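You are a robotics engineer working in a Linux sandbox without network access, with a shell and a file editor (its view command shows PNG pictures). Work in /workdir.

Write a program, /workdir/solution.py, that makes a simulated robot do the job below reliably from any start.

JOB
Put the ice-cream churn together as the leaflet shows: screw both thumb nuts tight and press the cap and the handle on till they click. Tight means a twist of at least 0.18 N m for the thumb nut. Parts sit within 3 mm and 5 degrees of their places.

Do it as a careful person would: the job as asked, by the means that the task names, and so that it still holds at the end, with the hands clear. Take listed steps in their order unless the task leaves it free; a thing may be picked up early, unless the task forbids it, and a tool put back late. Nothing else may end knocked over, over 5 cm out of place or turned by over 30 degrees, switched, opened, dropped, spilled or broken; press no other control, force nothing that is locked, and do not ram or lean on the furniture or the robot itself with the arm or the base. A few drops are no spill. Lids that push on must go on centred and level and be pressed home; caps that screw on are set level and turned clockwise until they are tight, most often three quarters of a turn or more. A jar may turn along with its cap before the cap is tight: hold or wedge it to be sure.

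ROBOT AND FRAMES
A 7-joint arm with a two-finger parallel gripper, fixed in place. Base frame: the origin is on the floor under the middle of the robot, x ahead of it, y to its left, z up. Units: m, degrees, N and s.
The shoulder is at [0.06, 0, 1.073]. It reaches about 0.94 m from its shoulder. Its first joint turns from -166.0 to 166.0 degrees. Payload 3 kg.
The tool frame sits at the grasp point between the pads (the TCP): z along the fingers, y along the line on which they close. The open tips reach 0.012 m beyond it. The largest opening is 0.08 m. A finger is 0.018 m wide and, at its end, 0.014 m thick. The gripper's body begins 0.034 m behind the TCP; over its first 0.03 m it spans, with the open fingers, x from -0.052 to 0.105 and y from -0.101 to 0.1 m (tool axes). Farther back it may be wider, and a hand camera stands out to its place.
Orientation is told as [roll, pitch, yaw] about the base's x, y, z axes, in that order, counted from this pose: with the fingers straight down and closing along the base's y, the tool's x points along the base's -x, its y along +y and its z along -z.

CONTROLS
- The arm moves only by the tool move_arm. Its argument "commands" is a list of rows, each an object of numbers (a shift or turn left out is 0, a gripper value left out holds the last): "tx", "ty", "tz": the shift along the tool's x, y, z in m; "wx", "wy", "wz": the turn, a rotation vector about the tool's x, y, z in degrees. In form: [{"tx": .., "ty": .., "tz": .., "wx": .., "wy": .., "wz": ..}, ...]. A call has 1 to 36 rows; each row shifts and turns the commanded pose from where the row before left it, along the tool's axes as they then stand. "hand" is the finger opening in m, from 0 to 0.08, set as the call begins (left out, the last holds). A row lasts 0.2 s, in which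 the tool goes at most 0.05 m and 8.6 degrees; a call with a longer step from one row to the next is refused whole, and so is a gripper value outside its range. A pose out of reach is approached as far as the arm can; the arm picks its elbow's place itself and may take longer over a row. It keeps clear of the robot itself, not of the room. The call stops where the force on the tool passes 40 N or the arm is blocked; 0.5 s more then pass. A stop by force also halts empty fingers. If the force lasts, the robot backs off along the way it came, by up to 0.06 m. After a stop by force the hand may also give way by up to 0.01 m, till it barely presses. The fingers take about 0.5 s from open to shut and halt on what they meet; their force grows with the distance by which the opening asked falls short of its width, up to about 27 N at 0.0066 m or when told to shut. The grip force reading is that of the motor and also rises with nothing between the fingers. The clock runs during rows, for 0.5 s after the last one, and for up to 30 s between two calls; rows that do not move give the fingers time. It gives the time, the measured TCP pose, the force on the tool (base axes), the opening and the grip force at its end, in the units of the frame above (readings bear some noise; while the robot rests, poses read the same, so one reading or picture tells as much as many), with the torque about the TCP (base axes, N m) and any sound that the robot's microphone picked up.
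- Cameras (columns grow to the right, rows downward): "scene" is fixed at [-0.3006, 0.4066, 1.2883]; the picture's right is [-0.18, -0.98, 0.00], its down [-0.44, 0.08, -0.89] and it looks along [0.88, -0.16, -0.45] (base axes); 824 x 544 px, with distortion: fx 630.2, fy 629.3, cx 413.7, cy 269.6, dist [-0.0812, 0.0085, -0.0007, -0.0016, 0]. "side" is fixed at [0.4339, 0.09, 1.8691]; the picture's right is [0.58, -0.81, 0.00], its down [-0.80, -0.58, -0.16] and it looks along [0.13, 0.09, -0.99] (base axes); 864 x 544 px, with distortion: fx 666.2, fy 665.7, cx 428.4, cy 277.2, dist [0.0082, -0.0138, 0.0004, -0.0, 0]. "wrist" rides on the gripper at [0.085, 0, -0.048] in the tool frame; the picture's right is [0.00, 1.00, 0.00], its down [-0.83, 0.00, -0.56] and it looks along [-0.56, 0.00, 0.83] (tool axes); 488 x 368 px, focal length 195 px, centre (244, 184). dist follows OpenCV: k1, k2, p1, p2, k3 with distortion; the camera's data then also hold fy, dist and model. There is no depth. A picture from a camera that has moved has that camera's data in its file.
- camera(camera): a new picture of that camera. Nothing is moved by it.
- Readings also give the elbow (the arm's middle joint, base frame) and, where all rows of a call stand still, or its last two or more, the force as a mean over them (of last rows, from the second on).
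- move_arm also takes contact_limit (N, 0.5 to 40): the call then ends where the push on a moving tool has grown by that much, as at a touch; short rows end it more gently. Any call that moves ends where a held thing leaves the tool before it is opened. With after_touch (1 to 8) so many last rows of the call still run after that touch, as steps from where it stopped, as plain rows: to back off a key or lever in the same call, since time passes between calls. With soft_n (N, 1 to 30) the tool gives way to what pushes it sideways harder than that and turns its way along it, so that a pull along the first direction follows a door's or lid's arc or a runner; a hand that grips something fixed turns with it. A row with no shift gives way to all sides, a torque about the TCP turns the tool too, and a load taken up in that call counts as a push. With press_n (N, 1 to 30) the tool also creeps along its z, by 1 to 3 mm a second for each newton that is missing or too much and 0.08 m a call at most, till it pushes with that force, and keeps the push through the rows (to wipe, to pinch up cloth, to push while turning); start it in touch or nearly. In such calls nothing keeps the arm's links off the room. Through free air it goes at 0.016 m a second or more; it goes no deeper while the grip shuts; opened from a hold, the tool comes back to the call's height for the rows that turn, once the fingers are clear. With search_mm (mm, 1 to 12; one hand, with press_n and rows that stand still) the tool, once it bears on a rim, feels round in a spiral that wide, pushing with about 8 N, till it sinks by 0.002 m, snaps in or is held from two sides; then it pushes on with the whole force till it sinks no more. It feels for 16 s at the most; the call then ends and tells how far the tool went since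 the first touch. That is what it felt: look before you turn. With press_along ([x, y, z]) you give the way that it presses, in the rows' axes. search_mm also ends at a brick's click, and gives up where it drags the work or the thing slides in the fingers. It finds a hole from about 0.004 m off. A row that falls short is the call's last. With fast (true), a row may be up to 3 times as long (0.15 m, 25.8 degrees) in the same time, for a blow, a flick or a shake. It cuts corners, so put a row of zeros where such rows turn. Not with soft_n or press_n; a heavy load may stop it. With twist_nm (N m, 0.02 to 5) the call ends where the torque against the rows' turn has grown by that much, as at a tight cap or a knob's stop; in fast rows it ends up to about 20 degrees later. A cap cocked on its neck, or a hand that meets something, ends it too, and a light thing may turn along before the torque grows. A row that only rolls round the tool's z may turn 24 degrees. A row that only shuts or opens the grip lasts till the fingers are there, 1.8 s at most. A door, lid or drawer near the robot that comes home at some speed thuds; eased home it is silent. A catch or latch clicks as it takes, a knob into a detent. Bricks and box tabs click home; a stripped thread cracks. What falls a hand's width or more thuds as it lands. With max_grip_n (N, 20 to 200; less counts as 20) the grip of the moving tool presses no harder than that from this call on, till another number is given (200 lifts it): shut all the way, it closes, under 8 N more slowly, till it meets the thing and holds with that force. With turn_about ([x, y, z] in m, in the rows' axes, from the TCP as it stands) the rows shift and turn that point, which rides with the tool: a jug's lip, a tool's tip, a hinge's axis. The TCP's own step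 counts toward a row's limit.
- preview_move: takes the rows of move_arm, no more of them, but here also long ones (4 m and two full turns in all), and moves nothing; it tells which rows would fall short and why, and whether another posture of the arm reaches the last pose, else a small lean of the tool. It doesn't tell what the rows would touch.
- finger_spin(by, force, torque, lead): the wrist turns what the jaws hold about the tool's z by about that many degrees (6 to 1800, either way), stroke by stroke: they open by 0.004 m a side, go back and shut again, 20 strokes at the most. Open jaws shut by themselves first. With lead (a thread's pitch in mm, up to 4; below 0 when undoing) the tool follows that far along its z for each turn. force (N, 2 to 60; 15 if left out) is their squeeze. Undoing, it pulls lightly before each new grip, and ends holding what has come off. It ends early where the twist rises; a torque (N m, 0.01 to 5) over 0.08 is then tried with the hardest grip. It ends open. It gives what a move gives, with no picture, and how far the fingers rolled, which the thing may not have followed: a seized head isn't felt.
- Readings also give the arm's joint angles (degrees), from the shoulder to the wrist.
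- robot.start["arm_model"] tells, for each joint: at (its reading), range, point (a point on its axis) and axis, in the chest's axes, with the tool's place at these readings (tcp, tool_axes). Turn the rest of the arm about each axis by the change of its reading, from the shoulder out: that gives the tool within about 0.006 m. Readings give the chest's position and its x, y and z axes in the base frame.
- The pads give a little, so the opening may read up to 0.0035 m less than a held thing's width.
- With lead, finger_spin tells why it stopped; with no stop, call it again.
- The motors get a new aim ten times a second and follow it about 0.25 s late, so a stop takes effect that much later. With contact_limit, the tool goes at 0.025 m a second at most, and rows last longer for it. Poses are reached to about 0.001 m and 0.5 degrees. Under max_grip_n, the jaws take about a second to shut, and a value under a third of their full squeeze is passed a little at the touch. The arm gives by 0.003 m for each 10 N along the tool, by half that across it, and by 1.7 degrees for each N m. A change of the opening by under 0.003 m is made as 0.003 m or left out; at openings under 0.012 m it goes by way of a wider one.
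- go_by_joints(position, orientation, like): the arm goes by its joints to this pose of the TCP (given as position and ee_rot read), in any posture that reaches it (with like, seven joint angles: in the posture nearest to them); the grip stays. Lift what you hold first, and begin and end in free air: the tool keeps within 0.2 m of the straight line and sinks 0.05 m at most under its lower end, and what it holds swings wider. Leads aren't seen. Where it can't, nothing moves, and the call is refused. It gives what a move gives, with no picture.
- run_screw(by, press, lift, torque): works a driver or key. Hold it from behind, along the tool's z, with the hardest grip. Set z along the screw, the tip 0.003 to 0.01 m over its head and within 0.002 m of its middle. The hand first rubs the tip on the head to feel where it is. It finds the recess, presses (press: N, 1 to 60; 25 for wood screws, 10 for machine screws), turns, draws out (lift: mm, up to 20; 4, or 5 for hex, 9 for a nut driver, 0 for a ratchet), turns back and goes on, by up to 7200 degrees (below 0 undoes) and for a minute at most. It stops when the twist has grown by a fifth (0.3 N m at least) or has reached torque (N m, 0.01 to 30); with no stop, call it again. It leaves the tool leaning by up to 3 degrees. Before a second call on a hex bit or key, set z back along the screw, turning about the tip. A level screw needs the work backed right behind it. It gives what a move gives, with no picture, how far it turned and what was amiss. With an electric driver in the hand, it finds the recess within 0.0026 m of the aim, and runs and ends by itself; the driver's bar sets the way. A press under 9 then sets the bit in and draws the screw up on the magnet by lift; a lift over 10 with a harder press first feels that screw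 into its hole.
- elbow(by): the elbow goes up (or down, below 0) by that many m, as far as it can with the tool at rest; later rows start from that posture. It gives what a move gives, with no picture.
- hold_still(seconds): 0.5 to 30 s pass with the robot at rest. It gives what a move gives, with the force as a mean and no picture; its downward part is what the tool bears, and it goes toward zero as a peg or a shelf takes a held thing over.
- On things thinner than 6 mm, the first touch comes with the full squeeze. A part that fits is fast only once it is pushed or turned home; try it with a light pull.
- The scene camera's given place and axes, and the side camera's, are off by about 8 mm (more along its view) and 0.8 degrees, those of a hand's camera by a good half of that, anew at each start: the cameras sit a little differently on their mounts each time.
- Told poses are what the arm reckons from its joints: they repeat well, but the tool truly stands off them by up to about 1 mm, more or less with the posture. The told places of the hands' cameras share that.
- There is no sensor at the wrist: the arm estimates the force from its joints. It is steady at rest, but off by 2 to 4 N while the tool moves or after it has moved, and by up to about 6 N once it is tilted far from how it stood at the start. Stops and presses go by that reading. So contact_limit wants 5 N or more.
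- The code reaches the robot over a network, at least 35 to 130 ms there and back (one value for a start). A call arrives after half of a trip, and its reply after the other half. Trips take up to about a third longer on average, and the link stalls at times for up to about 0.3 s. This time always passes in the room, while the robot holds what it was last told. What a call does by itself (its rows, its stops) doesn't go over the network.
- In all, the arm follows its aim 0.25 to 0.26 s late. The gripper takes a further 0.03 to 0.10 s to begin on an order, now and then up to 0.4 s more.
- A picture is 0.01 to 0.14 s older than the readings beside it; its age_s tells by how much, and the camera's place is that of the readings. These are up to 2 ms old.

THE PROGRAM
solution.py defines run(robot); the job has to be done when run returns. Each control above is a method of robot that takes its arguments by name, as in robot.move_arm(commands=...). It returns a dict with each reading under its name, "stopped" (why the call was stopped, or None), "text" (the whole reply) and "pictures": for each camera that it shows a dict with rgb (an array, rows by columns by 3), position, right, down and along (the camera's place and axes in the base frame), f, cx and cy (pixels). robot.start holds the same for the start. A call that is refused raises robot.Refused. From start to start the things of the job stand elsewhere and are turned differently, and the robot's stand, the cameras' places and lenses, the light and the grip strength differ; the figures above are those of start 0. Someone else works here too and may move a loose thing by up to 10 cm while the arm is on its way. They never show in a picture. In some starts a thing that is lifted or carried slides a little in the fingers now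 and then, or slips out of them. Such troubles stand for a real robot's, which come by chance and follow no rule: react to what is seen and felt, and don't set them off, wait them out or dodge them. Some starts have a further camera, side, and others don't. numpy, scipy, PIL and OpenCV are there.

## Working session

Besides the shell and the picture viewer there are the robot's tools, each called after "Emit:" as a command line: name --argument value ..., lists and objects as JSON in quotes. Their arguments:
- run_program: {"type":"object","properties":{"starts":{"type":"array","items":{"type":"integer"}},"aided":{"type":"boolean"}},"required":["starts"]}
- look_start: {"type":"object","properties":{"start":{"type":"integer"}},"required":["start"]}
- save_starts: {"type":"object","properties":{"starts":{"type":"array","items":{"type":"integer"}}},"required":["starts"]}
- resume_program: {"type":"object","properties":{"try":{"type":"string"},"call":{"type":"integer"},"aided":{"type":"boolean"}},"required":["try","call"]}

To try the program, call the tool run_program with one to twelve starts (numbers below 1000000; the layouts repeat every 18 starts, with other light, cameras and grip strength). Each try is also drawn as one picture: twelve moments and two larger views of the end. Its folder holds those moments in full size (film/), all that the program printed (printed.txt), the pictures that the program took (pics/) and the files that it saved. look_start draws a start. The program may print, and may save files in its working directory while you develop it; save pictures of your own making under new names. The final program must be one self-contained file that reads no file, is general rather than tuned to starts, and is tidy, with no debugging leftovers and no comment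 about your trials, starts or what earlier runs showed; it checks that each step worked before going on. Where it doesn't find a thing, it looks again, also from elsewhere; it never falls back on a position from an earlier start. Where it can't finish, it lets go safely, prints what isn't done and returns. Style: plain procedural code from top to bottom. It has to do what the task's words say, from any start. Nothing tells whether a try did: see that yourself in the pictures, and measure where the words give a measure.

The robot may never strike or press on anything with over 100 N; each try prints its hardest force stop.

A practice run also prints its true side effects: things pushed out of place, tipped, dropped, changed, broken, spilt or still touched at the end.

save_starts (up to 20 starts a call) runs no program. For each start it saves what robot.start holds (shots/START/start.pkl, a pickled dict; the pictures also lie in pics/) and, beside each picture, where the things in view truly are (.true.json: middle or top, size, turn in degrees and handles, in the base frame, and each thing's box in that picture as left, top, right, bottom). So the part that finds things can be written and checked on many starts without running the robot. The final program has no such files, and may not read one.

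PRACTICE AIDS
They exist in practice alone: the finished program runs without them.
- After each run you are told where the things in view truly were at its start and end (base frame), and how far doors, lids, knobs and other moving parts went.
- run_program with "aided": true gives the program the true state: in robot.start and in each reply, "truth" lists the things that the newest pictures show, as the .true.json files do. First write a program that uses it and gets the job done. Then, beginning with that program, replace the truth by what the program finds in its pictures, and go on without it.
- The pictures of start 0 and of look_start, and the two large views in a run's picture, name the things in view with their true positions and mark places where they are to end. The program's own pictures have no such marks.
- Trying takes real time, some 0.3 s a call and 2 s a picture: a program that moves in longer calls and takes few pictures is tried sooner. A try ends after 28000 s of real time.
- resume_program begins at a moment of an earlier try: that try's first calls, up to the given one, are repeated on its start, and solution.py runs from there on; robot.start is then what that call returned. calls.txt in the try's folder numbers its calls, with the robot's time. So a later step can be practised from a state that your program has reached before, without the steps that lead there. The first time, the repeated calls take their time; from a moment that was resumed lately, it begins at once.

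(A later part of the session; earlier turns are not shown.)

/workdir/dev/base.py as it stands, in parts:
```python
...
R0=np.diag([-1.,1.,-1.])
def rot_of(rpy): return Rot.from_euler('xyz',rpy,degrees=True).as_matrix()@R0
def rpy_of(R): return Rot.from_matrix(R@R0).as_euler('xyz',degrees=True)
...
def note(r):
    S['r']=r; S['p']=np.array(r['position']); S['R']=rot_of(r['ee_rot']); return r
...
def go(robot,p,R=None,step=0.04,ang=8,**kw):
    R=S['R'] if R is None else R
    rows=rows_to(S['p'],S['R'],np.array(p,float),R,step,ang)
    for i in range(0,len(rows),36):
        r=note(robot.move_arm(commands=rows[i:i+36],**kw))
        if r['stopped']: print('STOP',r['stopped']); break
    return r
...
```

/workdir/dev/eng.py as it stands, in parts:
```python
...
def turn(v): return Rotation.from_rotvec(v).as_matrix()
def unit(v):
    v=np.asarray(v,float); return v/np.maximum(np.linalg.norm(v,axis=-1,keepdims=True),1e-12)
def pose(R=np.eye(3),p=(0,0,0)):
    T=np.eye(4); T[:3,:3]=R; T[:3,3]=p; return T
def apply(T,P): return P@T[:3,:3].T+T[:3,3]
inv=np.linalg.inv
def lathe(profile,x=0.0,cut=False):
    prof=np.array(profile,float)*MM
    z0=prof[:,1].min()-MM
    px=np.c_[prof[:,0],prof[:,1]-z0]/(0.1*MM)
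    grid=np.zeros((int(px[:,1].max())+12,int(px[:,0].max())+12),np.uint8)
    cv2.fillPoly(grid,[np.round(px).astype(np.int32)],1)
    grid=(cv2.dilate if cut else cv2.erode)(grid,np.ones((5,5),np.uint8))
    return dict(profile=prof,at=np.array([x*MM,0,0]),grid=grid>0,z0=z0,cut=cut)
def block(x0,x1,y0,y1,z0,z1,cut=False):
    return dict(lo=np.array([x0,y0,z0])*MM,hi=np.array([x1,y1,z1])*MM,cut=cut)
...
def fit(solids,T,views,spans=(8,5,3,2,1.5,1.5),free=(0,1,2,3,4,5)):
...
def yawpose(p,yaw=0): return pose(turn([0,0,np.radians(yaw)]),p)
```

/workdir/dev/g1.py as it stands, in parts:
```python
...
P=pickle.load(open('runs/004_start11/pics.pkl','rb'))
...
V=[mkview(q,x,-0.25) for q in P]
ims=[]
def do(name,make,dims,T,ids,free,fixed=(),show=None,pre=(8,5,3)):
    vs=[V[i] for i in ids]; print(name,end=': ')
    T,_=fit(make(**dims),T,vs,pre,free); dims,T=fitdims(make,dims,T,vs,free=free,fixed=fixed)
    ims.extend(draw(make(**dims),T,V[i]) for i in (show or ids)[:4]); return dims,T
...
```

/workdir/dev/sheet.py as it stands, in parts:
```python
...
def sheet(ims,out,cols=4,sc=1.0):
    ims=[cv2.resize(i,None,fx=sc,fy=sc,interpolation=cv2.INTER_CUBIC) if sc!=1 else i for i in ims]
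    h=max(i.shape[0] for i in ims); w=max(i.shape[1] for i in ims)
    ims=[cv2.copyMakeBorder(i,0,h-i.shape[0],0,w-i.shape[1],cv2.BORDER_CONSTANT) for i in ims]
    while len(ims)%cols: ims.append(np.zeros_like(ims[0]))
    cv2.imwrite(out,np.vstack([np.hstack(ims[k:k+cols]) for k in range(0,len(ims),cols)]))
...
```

View /workdir/v/t.png

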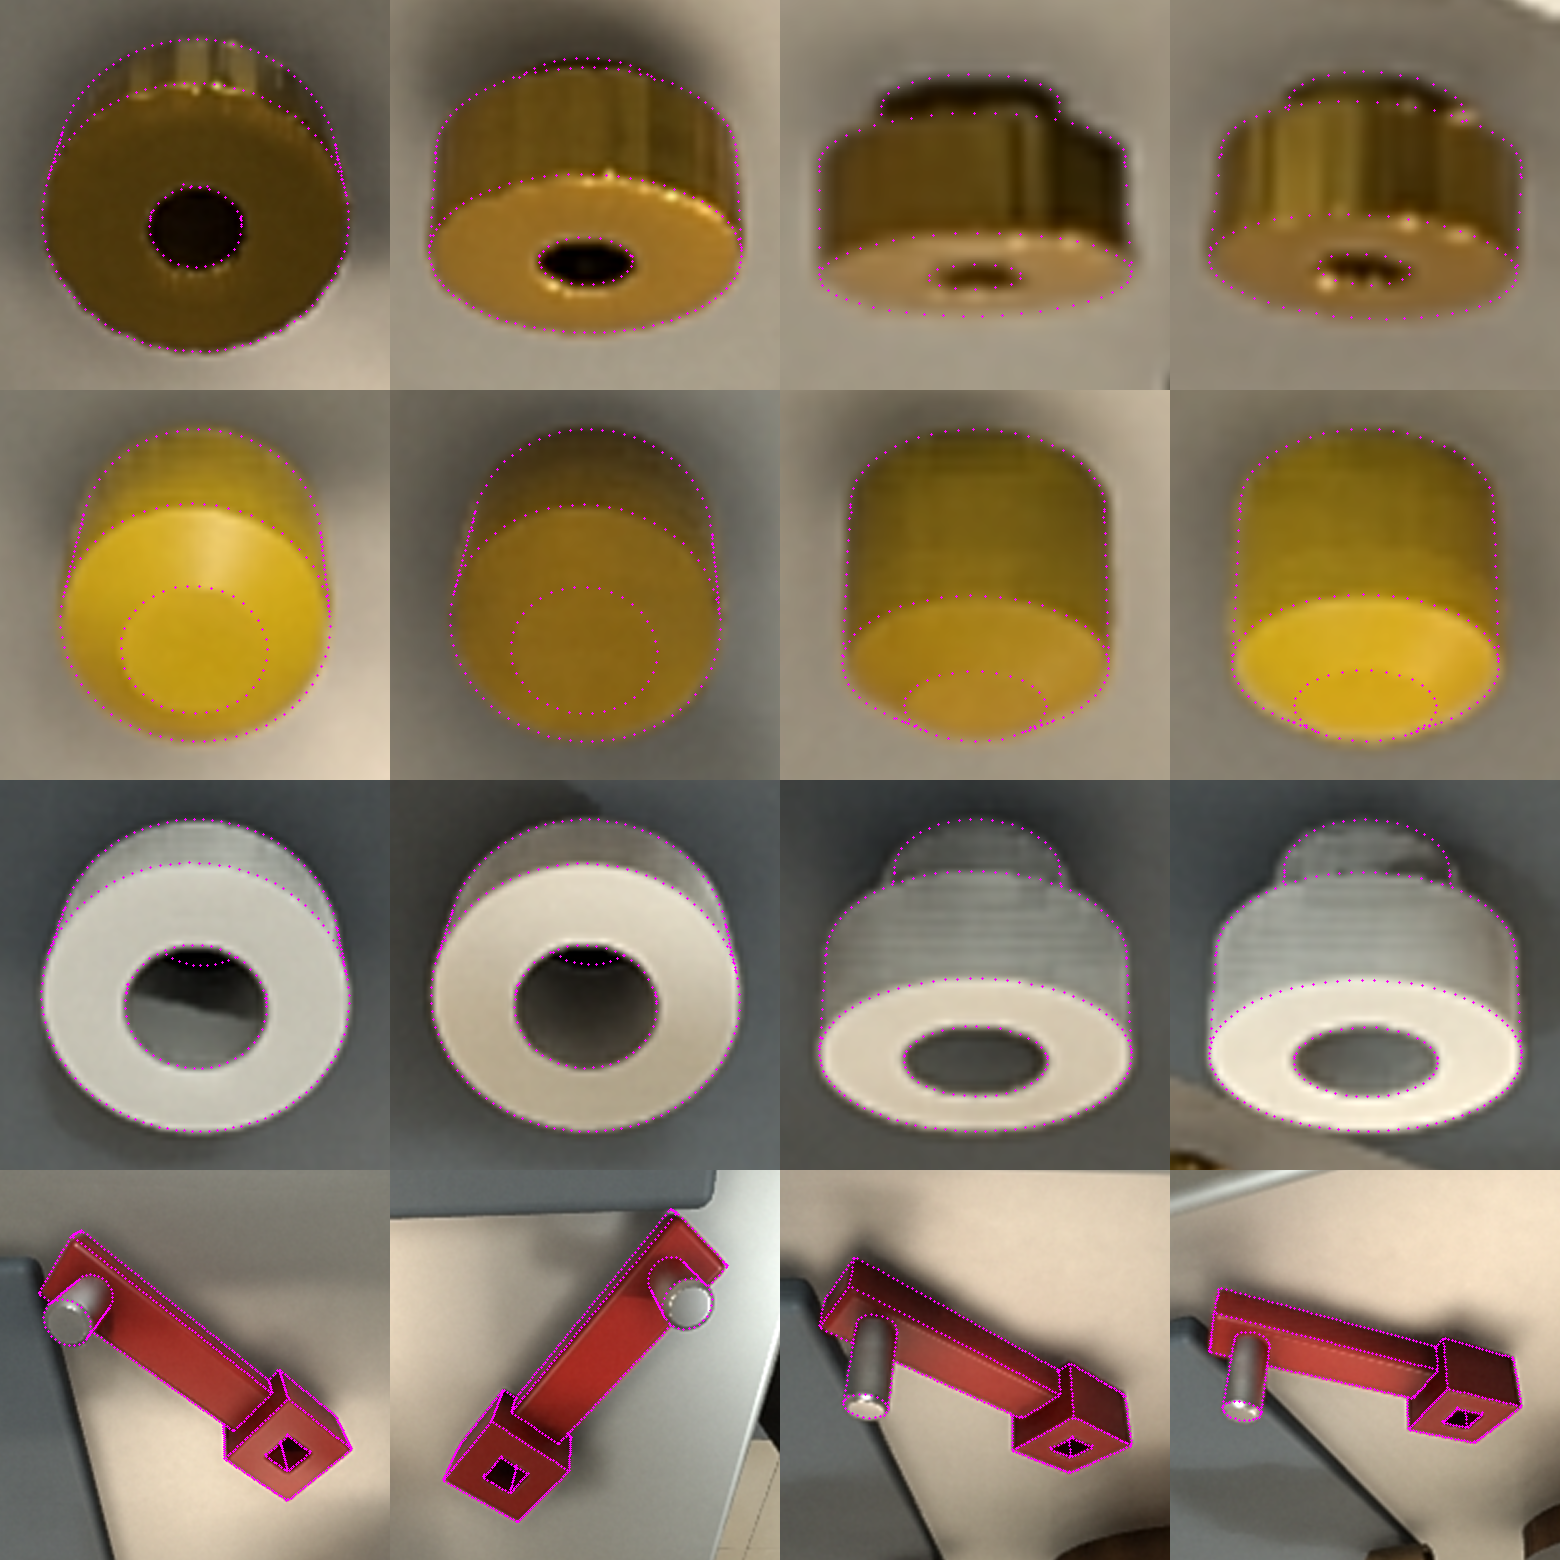

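```bash
cd /workdir; cat > dev/g2.py <<'E'
from g1 import *
def tub(Rb,Rt,H,ri,rf,zf,xs,a,b,zp,z0,rs,zs,r1,r2,zr):
    S=[lathe([(0,0),(Rb,0),(Rt,H),(ri,H),(rf,zf),(0,zf)]),lathe([(r1,zf),(r2,zf),(r2,zr),(r1,zr)])]
    for s in (1,-1): S+=[block(s*xs-a,s*xs+a,-b,b,z0,zp),lathe([(0,zp),(rs,zp),(rs,zs),(0,zs)],s*xs)]
    return S
do('tub',tub,dict(Rb=77,Rt=87,H=105,ri=78,rf=68,zf=10,xs=98,a=12,b=12,zp=150,z0=70,rs=4,zs=178,r1=50,r2=56,zr=20),yawpose([0.486,0.314,0.74],-43),list(range(17))+[27],[0,1,5],show=[2,8,10,12])
do('can',lambda R,ri,H,zf,s1,s2,zs:[lathe([(0,0),(R,0),(R,H),(ri,H),(ri,zf),(0,zf)]),lathe([(s1,zf),(s2,zf),(s2,zs),(s1,zs)])],dict(R=48,ri=46,H=112,zf=3,s1=7,s2=10,zs=12),yawpose([0.265,0.39,0.75]),[17,18,22,24,25,26,28,29],[0,1],show=[24,26,22,29])
do('lid',lambda R,z0,z1,c,H,r:[lathe([(r,z0),(R,z0),(R,z1),(c,z1),(c,H),(r,H)])],dict(R=52.5,z0=3,z1=12,c=15,H=29,r=7),yawpose([0.31,0.207,0.74]),[27,28,29,13,15],[0,1])
def dasher(R,z1,q,z2,r,H,X,t,za,zb): return [lathe([(0,0),(R,0),(R,z1),(0,z1)]),block(-q,q,-q,q,z1,z2),lathe([(0,z2),(r,z2),(r,H),(0,H)]),block(-X,X,-t,t,za,zb)]
do('dasher',dasher,dict(R=6,z1=158,q=4,z2=176,r=3.5,H=185,X=42,t=2,za=20,zb=95),yawpose([0.246,0.514,0.75],-42),[17,18,19,20,21,22,24,26],[0,1,5],show=[18,21,22,26])
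sheet(ims,'v/t.png',4,1.2)
E
python3 dev/g2.py
```

```text
tub: Rb=78.89(0.04) Rt=86.69(0.01) H=110.07(0.02) ri=75.89(0.01) rf=68.67(0.03) zf=14.75(0.06) xs=97.91(0.02) a=11.23(0.02) b=13.11(0.02) zp=151.59(0.05) z0=71.35(0.13) rs=3.92(0.02) zs=176.91(0.06) r1=48.87(0.02) r2=56.43(0.03) zr=21.23(0.07) | p [486.1 314.5 740. ] rpy [  0.    0.  -43.3] score 0.50
can: R=47.89(0.02) ri=45.27(0.02) H=111.81(0.03) zf=4.77(0.24) s1=9.75(0.05) s2=9.79(0.06) zs=18.00(0.26) | p [264.9 390.4 750. ] rpy [0. 0. 0.] score 0.54
lid: R=51.00(0.02) z0=-2.79(0.14) z1=11.88(0.05) c=15.88(0.03) H=28.83(0.07) r=6.53(0.05) | p [310.5 207.8 740. ] rpy [0. 0. 0.] score 0.54
dasher: R=5.84(0.02) z1=156.23(0.11) q=3.85(0.03) z2=175.97(0.10) r=3.44(0.05) H=184.65(0.09) X=42.01(0.04) t=2.75(0.03) za=15.93(0.23) zb=92.81(0.09) | p [246.  514.9 750. ] rpy [  0.   0. -42.] score 0.48
```

View /workdir/v/t.png

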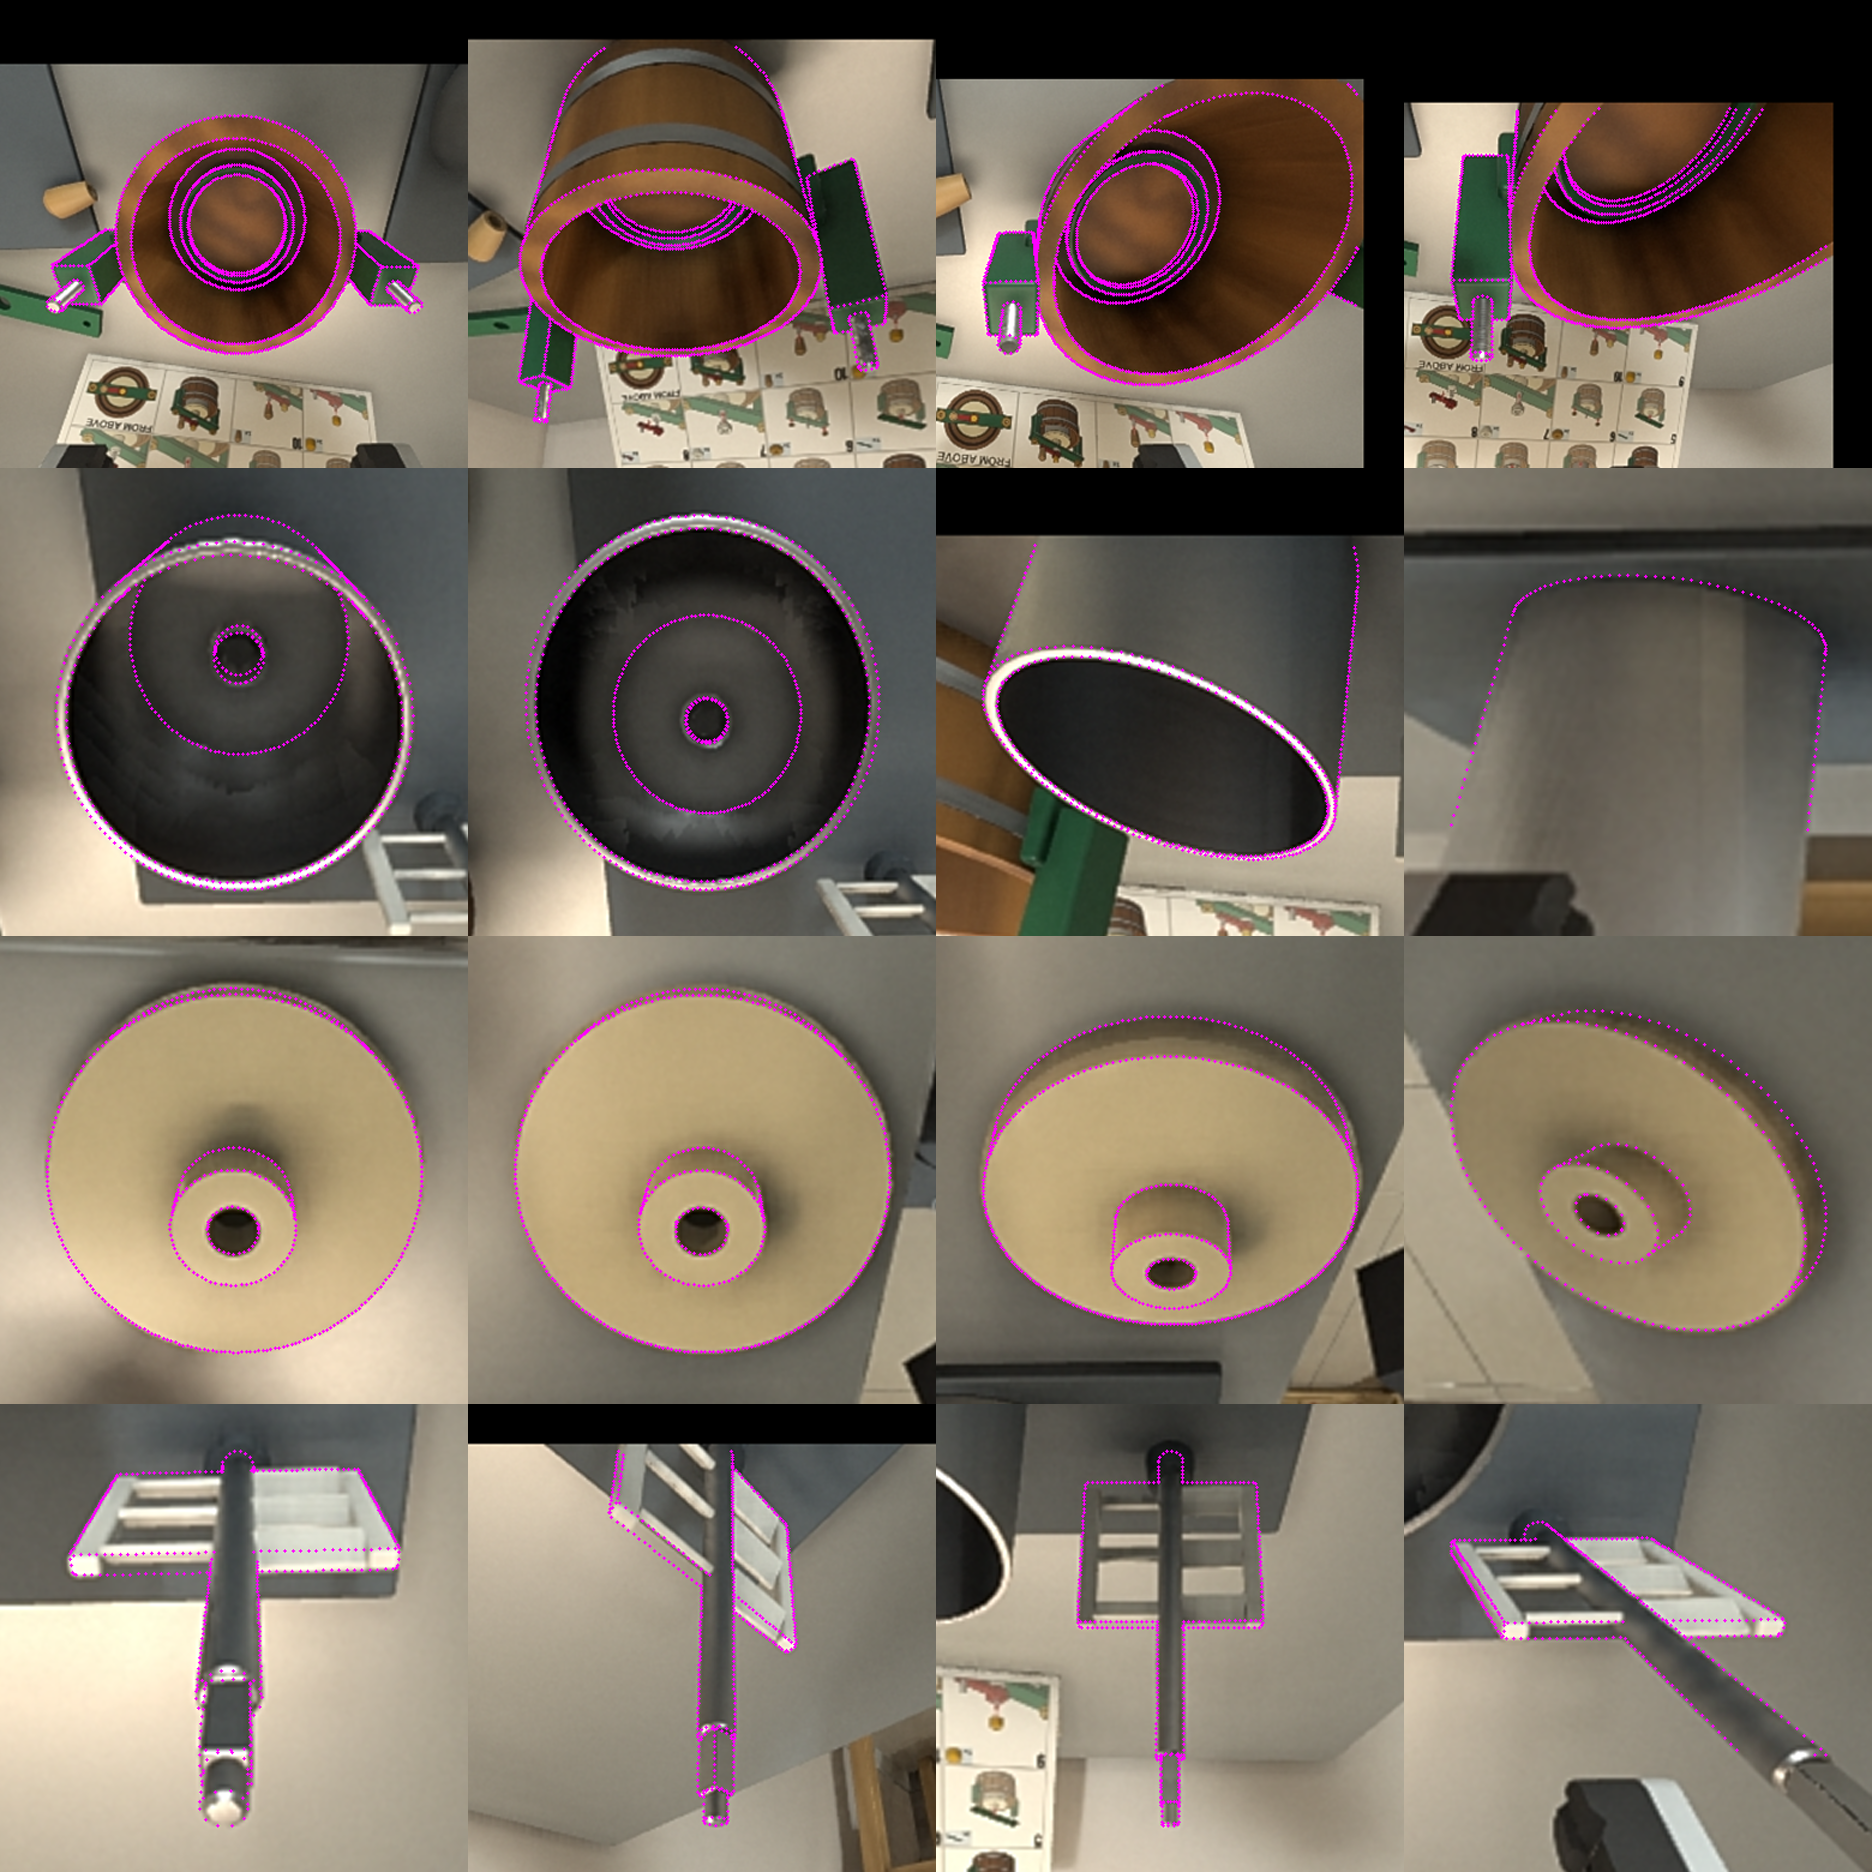

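```bash
cd /workdir; cat > dev/g3.py <<'E'
from g1 import *
def bridge(L,w,h,xs,r,R): return [block(-L,L,-w,w,0,h)]+[lathe([(0,0),(q,0),(q,h),(0,h)],x,True) for x,q in((-xs,r),(0,R),(xs,r))]
do('bridge',bridge,dict(L=113,w=19,h=12,xs=98,r=5,R=10),yawpose([0.753,0.184,0.74],119),[50,51,52,53,10,12,48,49],[0,1,5],show=[50,51])
def handle(r0,R,z1,r1,H,rb): return [lathe([(rb,0),(r0,0),(R,z1),(r1,H),(0,H),(0,20),(rb,20)])]
Rm=Rotation.from_euler('xyz',[0,86,-134-90],degrees=True).as_matrix()
best=None
vs=[V[i] for i in(54,55,10,11,32,33,27)]
for yaw in range(0,360,20):
    Rm=Rotation.from_euler('xyz',[0,86,yaw],degrees=True).as_matrix()
    T,s=fit(handle(9,13,37,8,44,4.3),pose(Rm,np.array([0.58,0.186,0.762])-Rm[:,2]*0.022),vs,(8,5,3,2),(0,1,2,3,4,5))
    if best is None or s>best[0]: best=s,T
do('handle',handle,dict(r0=9,R=13,z1=37,r1=8,H=44,rb=4.3),best[1],[54,55,10,11,32,33,27,7],[0,1,2,3,4,5],show=[54,55,32,27])
do('board',lambda a,b,h:[block(-a,a,-b,b,0,h)],dict(a=120,b=130,h=10),yawpose([0.611,0.053,0.74],-42),[0,1,2,9,10,11,30,34,38,54],[0,1,5],show=[9,1])
def dasher(R,z1,q,z2,r,H,X,x1,t,za,zb,b1,b2,b3,e,f): 
    S=[lathe([(0,0),(R,0),(R,z1),(0,z1)]),block(-q,q,-q,q,z1,z2),lathe([(0,z2),(r,z2),(r,H),(0,H)]),block(-X,-x1,-t,t,za,zb),block(x1,X,-t,t,za,zb)]
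    for z in(b1,b2,b3): S+=[block(5,x1,-1.5,1.5,z-e,z+e),block(-x1,-5,-1.5,1.5,z-f,z+f)]
    return S
do('dasher',dasher,dict(R=6,z1=156,q=4,z2=176,r=3.5,H=185,X=42,x1=35,t=3,za=16,zb=93,b1=33,b2=58,b3=86,e=3,f=7),yawpose([0.246,0.514,0.75],-42),[17,18,19,20,21,22,24,26],[0,1,5],show=[18,21,22,26])
do('lid',lambda R0,R,z0,z1,c,H,r:[lathe([(r,0),(R0,0),(R0,z0),(R,z1),(c,z1),(c,H),(r,H)])],dict(R0=52.5,R=51,z0=6,z1=12,c=16,H=29,r=6.5),yawpose([0.31,0.207,0.74]),[27,28,29,13,15],[0,1],show=[29])
ims.append(cv2.resize(bgr(P[2]['pic'])[245:345,90:190],(390,390),interpolation=cv2.INTER_CUBIC))
ims.append(cv2.resize(bgr(P[21]['pic'])[245:345,90:190],(390,390),interpolation=cv2.INTER_CUBIC))
ims.append(cv2.resize(cv2.imread('runs/003_start11/pics/013_wrist.png')[::-1,::-1][70:200,260:390],(390,390),interpolation=cv2.INTER_CUBIC))
sheet(ims,'v/t.png',4,1.1)
E
python3 dev/g3.py
```

```text
bridge: L=112.76(0.04) w=18.75(0.01) h=11.86(0.02) xs=97.99(0.07) r=4.46(0.05) R=9.60(0.05) | p [753.4 184.7 740. ] rpy [  0.    0.  119.1] score 0.66
handle: r0=9.12(0.07) R=13.35(0.07) z1=37.83(0.10) r1=7.74(0.12) H=43.73(0.09) rb=8.28(0.16) | p [560.8 195.7 760.7] rpy [85.5 14.8 62.4] score 0.58Traceback (most recent call last):
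  File "/workdir/dev/g3.py", line 12, in <module>
    do('handle',handle,dict(r0=9,R=13,z1=37,r1=8,H=44,rb=4.3),best[1],[54,55,10,11,32,33,27,7],[0,1,2,3,4,5],show=[54,55,32,27])
    ~~^^^^^^^^^^^^^^^^^^^^^^^^^^^^^^^^^^^^^^^^^^^^^^^^^^^^^^^^^^^^^^^^^^^^^^^^^^^^^^^^^^^^^^^^^^^^^^^^^^^^^^^^^^^^^^^^^^^^^^^^^^
  File "/workdir/dev/g1.py", line 10, in do
    ims.extend(draw(make(**dims),T,V[i]) for i in (show or ids)[:4]); return dims,T
    ~~~~~~~~~~^^^^^^^^^^^^^^^^^^^^^^^^^^^^^^^^^^^^^^^^^^^^^^^^^^^^^^
  File "/workdir/dev/g1.py", line 10, in <genexpr>
    ims.extend(draw(make(**dims),T,V[i]) for i in (show or ids)[:4]); return dims,T
               ~~~~^^^^^^^^^^^^^^^^^^^^^
  File "/workdir/dev/eng.py", line 121, in draw
    c=(uv.min(0)+uv.max(0))/2; r=(uv.max(0)-uv.min(0)).max()/2*pad
       ~~~~~~^^^
    return umr_minimum(a, axis, None, out, keepdims, initial, where)
ValueError: zero-size array to reduction operation minimum which has no identity
```

View /workdir/v/t.png

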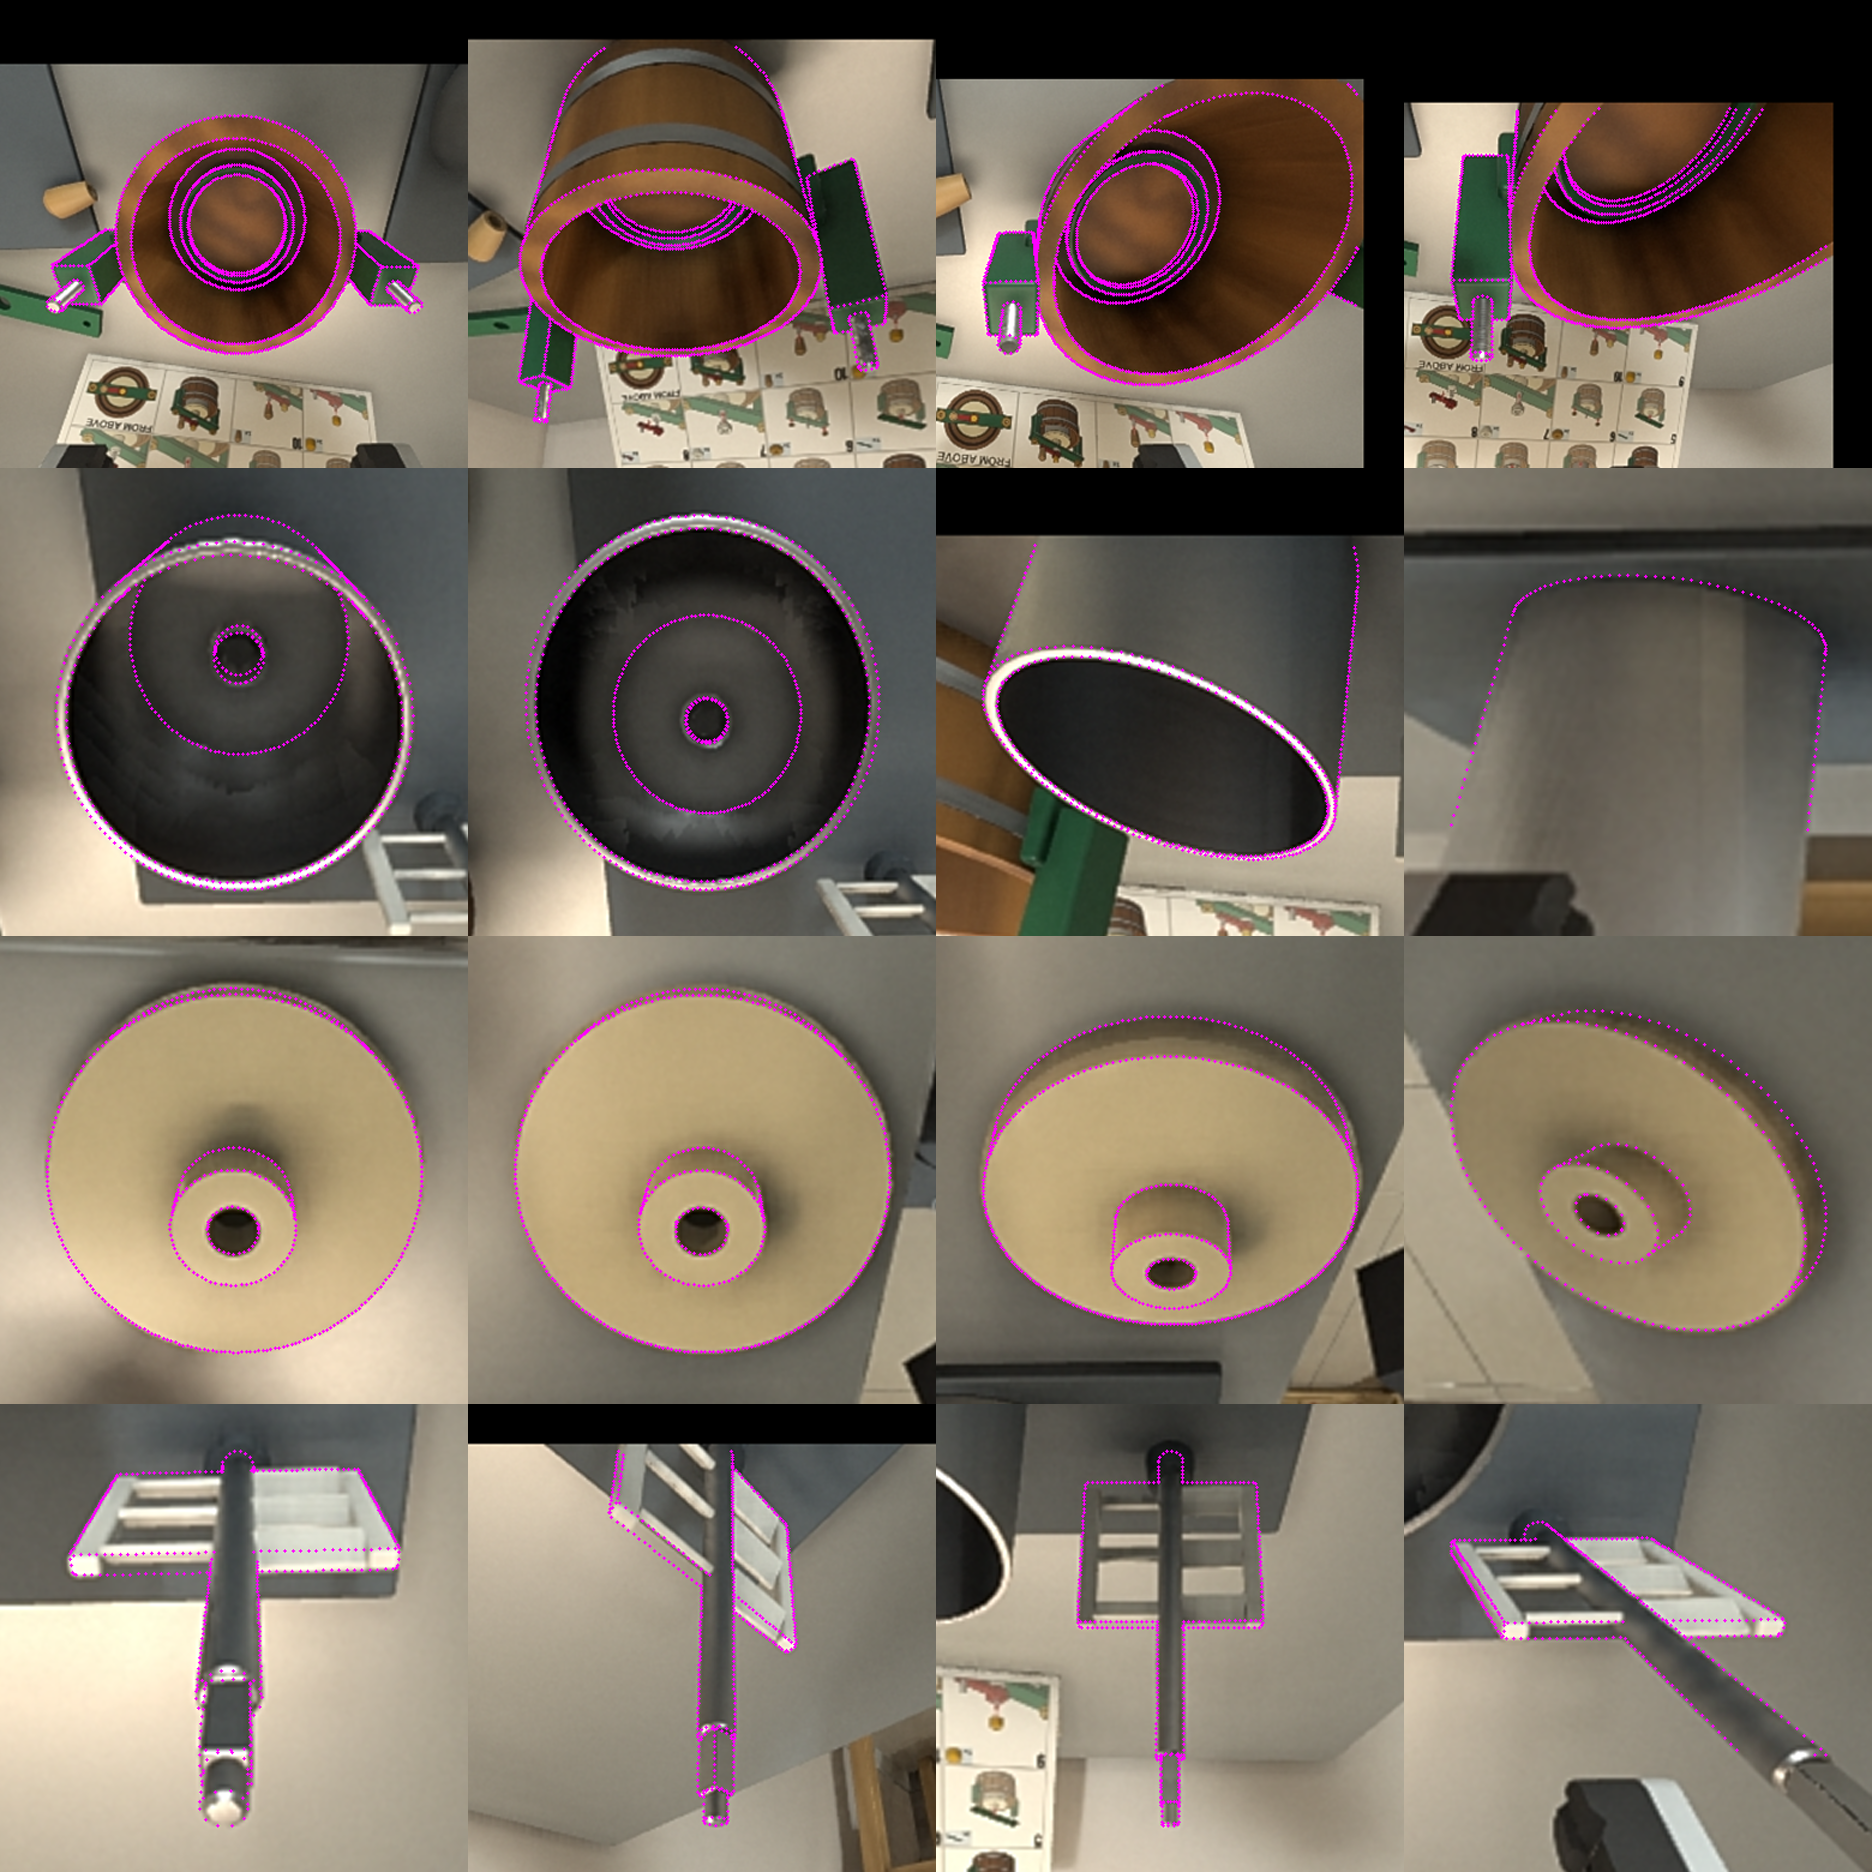

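```bash
cd /workdir; sed -i 's/show=\[54,55,32,27\])/show=[54,55,32,10],fixed=["rb"])/' dev/g3.py; python3 dev/g3.py
```

```text
bridge: L=112.76(0.04) w=18.75(0.01) h=11.86(0.02) xs=97.99(0.07) r=4.46(0.05) R=9.60(0.05) | p [753.4 184.7 740. ] rpy [  0.    0.  119.1] score 0.66
handle: r0=9.11(0.07) R=13.36(0.07) z1=37.73(0.11) r1=7.83(0.12) H=43.64(0.10) | p [560.8 195.6 761. ] rpy [86.  14.8 62.6] score 0.56
board: a=119.58(0.03) b=129.31(0.03) h=9.04(0.04) | p [610.9  53.5 740. ] rpy [  0.    0.  -41.4] score 0.44
dasher: R=5.82(0.02) z1=155.13(0.10) q=3.81(0.03) z2=176.00(0.10) r=3.42(0.04) H=184.67(0.09) X=42.07(0.04) x1=34.60(0.05) t=2.54(0.04) za=17.98(0.32) zb=93.16(0.12) b1=32.14(0.15) b2=54.88(0.10) b3=85.21(0.10) e=1.66(0.08) f=10.08(0.09) | p [245.9 514.9 750. ] rpy [  0.   0. -42.] score 0.45
lid: R0=52.40(0.02) R=51.01(0.02) z0=7.56(0.10) z1=11.88(0.05) c=15.87(0.03) H=28.83(0.07) r=6.52(0.05) | p [310.4 207.8 740. ] rpy [0. 0. 0.] score 0.53
```

View /workdir/v/t.png

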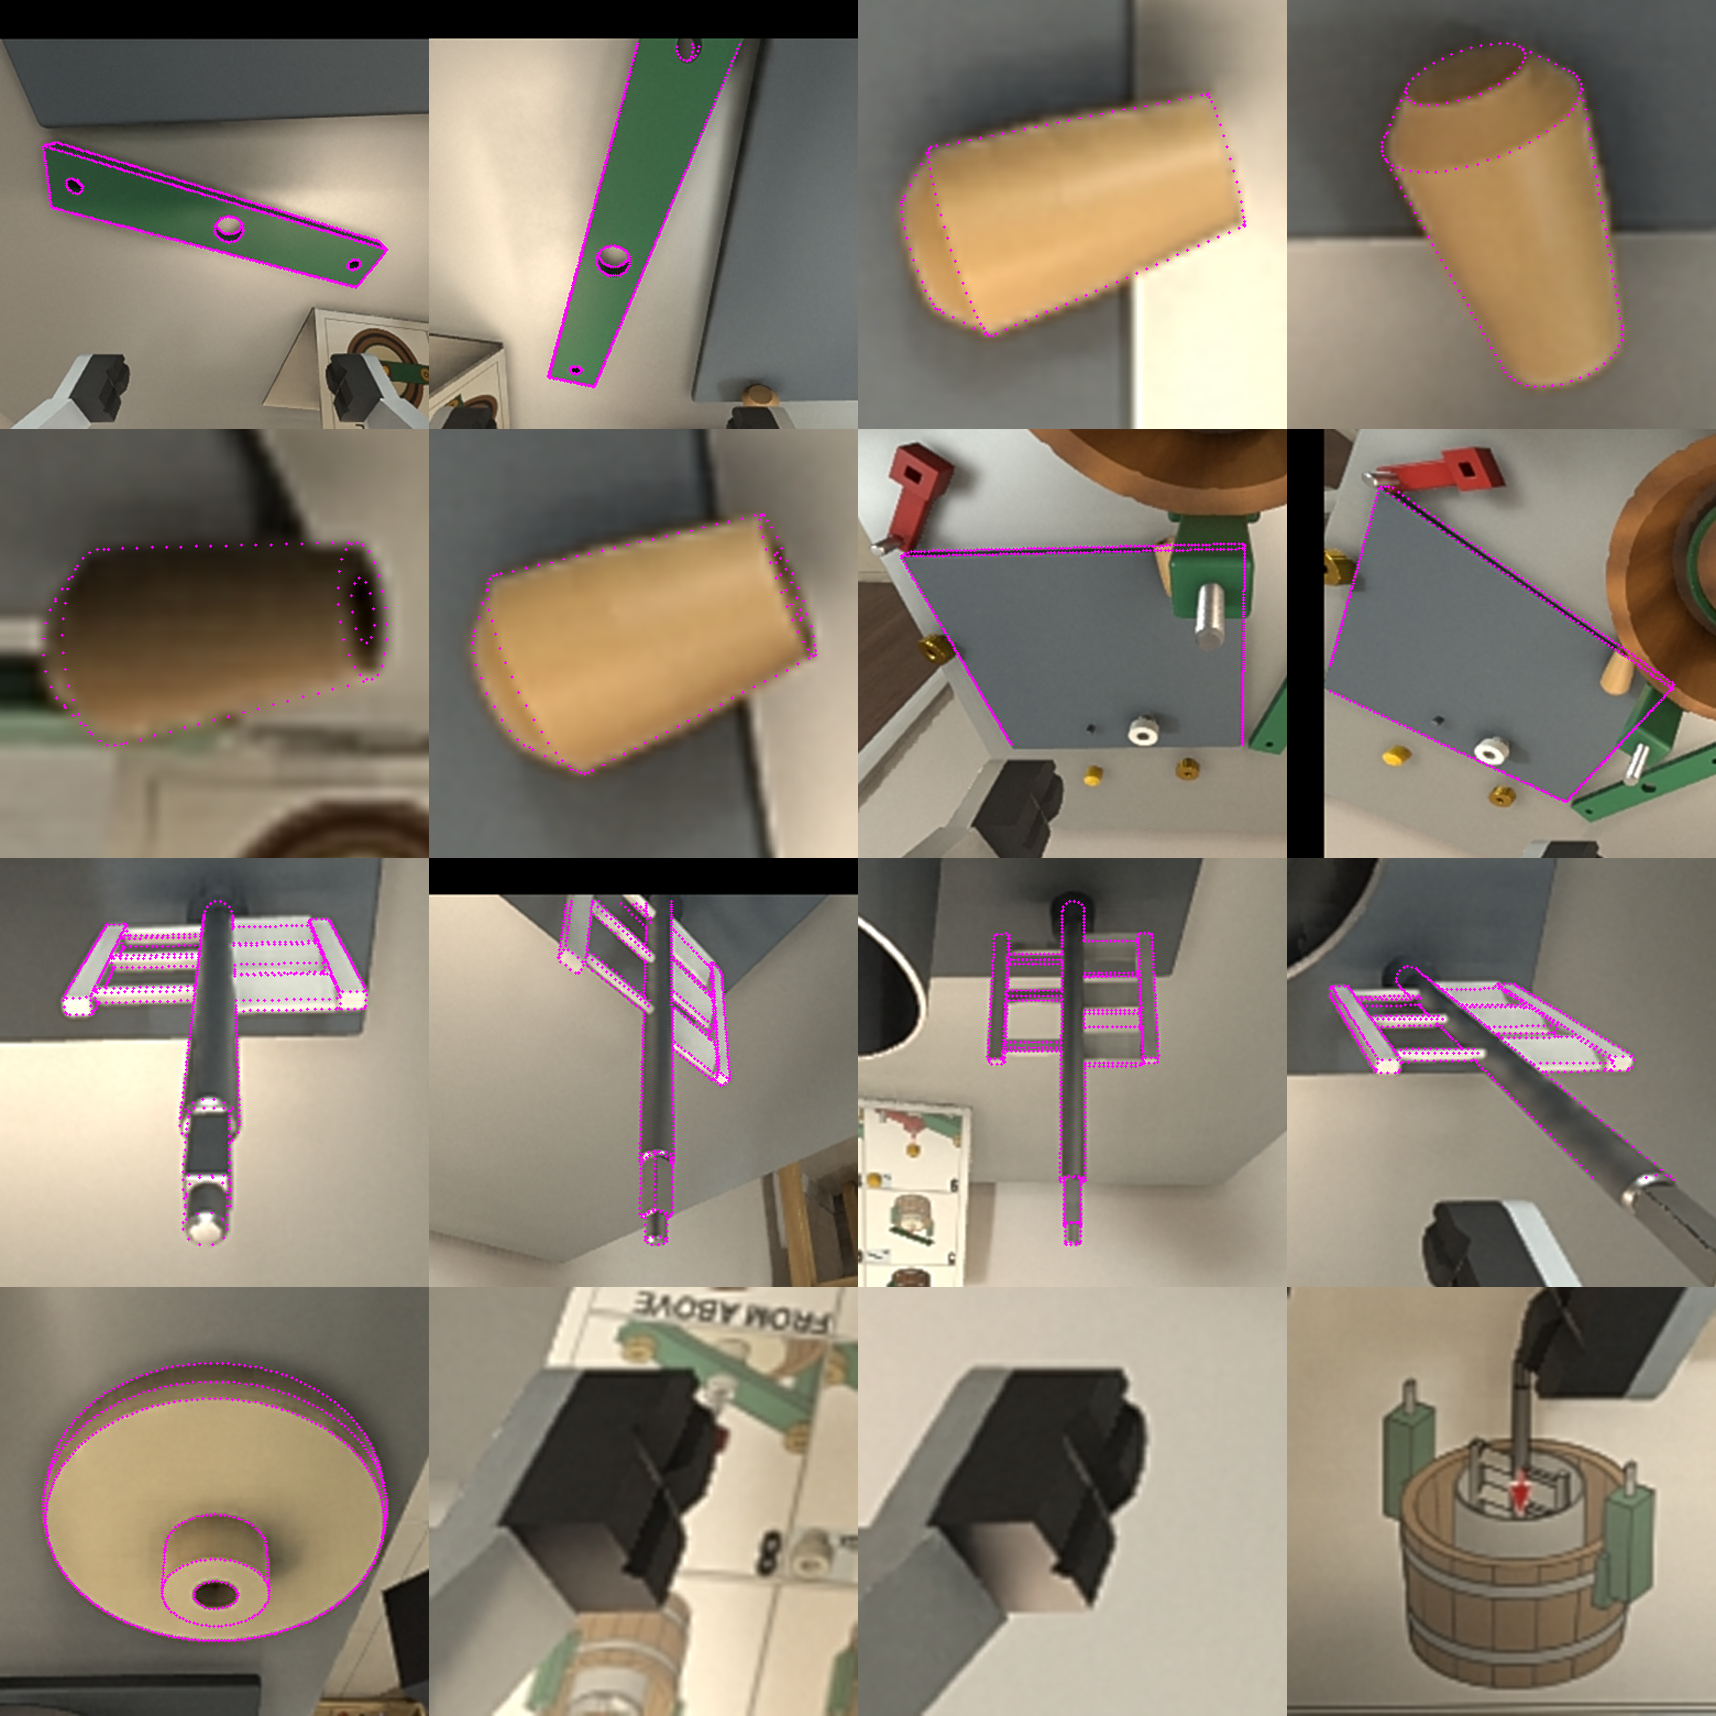

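```bash
cd /workdir; cat > dev/kin.py <<'E'
ARM={}
def load_arm(start):
    m=start['arm_model']; C=pose(np.array(start['chest axes']).T,start['chest position'])
    ARM.update(at=np.array(m['at']),range=np.array(m['range']),point=apply(C,np.array(m['point'])),axis=unit(m['axis'])@C[:3,:3].T,
               tool=C@pose(np.array(m['tool_axes']).T,m['tcp']))
def forward(q):
    T=np.eye(4); pts=[];axes=[]
    for p,a,R in zip(ARM['point'],ARM['axis'],turn(ARM['axis']*np.radians(q-ARM['at'])[:,None])):
        pts.append(apply(T,p)); axes.append(T[:3,:3]@a); T=T@pose(R,p-R@p)
    return T@ARM['tool'],np.array(pts),np.array(axes)
def solve(T,q,rest=None):
    q=np.array(q,float); rest=q.copy() if rest is None else rest
    lo,hi=ARM['range'].T
    for i in range(60):
        F,pts,axes=forward(q)
        e=np.r_[T[:3,3]-F[:3,3],0.3*Rotation.from_matrix(T[:3,:3]@F[:3,:3].T).as_rotvec()]
        J=np.c_[np.cross(axes,F[:3,3]-pts),0.3*axes].T
        Ji=J.T@inv(J@J.T+1e-4*np.eye(6))
        pull=np.radians(rest-q)*[0,0,0.3,0,0,0,0]*(i<30)
        d=np.degrees(Ji@e+pull-Ji@J@pull)
        q=np.clip(q+d*min(1,20/max(abs(d).max(),1e-9)),lo+4,hi-4)
        if abs(d).max()<0.02: break
    return q if np.linalg.norm(e)<0.001 else None
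def posture(T):
    az=np.degrees(np.arctan2(T[1,3],T[0,3]-0.06))
    h=np.degrees(np.arctan2(-T[0,1],T[1,1])); q7=(az-h+225)%360-225
    return solve(T,[az,20,0,110,0,50,np.clip(q7,-200,110)])
E
cat > dev/e3.py <<'E'
def jgo(robot,p,R):
    q=posture(pose(R,p)); print('ik',None if q is None else np.round(q))
    if q is None: return False
    t=S['r']['time']
    try: r=note(robot.go_by_joints(position=[float(x) for x in p],orientation=[float(x) for x in rpy_of(R)],like=[float(x) for x in q]))
    except robot.Refused as e: print('refused',e); return False
    print('  got',r['joint angles'],r['stopped'],np.round(S['p']-p,4),'dt',r['time']-t); return True
def run(robot):
    note(robot.start); load_arm(robot.start)
    print(forward(ARM['at'])[0])
    P=np.array([0.76,-0.10,0.86])
    go(robot,S['p']+[0,0,0.03],hand=0.026)
    jgo(robot,P+[0,0,0.2],rot_of([0,0,45]))
    for yaw,tilts in ((45,(0,-15,-20,-25,-30,-40)),(225,(0,30,40,45,50,55,60,70,80))):
        if not jgo(robot,P+[0,0,0.05],rot_of([0,0,yaw if yaw<100 else 180])): continue
        for t in tilts:
            R=rot_of([0,t,yaw if yaw<100 else 180])
            if not jgo(robot,P,R): continue
            go(robot,P-[0,0,0.05],R)
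            r=go(robot,P-[0,0,0.125],R,step=0.01,contact_limit=6)
            print('tilt',t,'z',round(r['position'][2]-0.74,4),r['ee_rot'],r['wrist_force'],r['torque'])
            go(robot,P,R)
    jgo(robot,P+[0,0,0.2],rot_of([0,0,45]))
    c=robot.start['pictures']['scene']; print(c['position'],c['along'])
    for yaw in (80,-10):
        jgo(robot,np.array([0.2,0.42,1.08]),rot_of([0,0,yaw])); robot.camera(camera='scene')
E
cat dev/base.py dev/eng.py dev/kin.py dev/e3.py > solution.py
```

```text
(no output)
```

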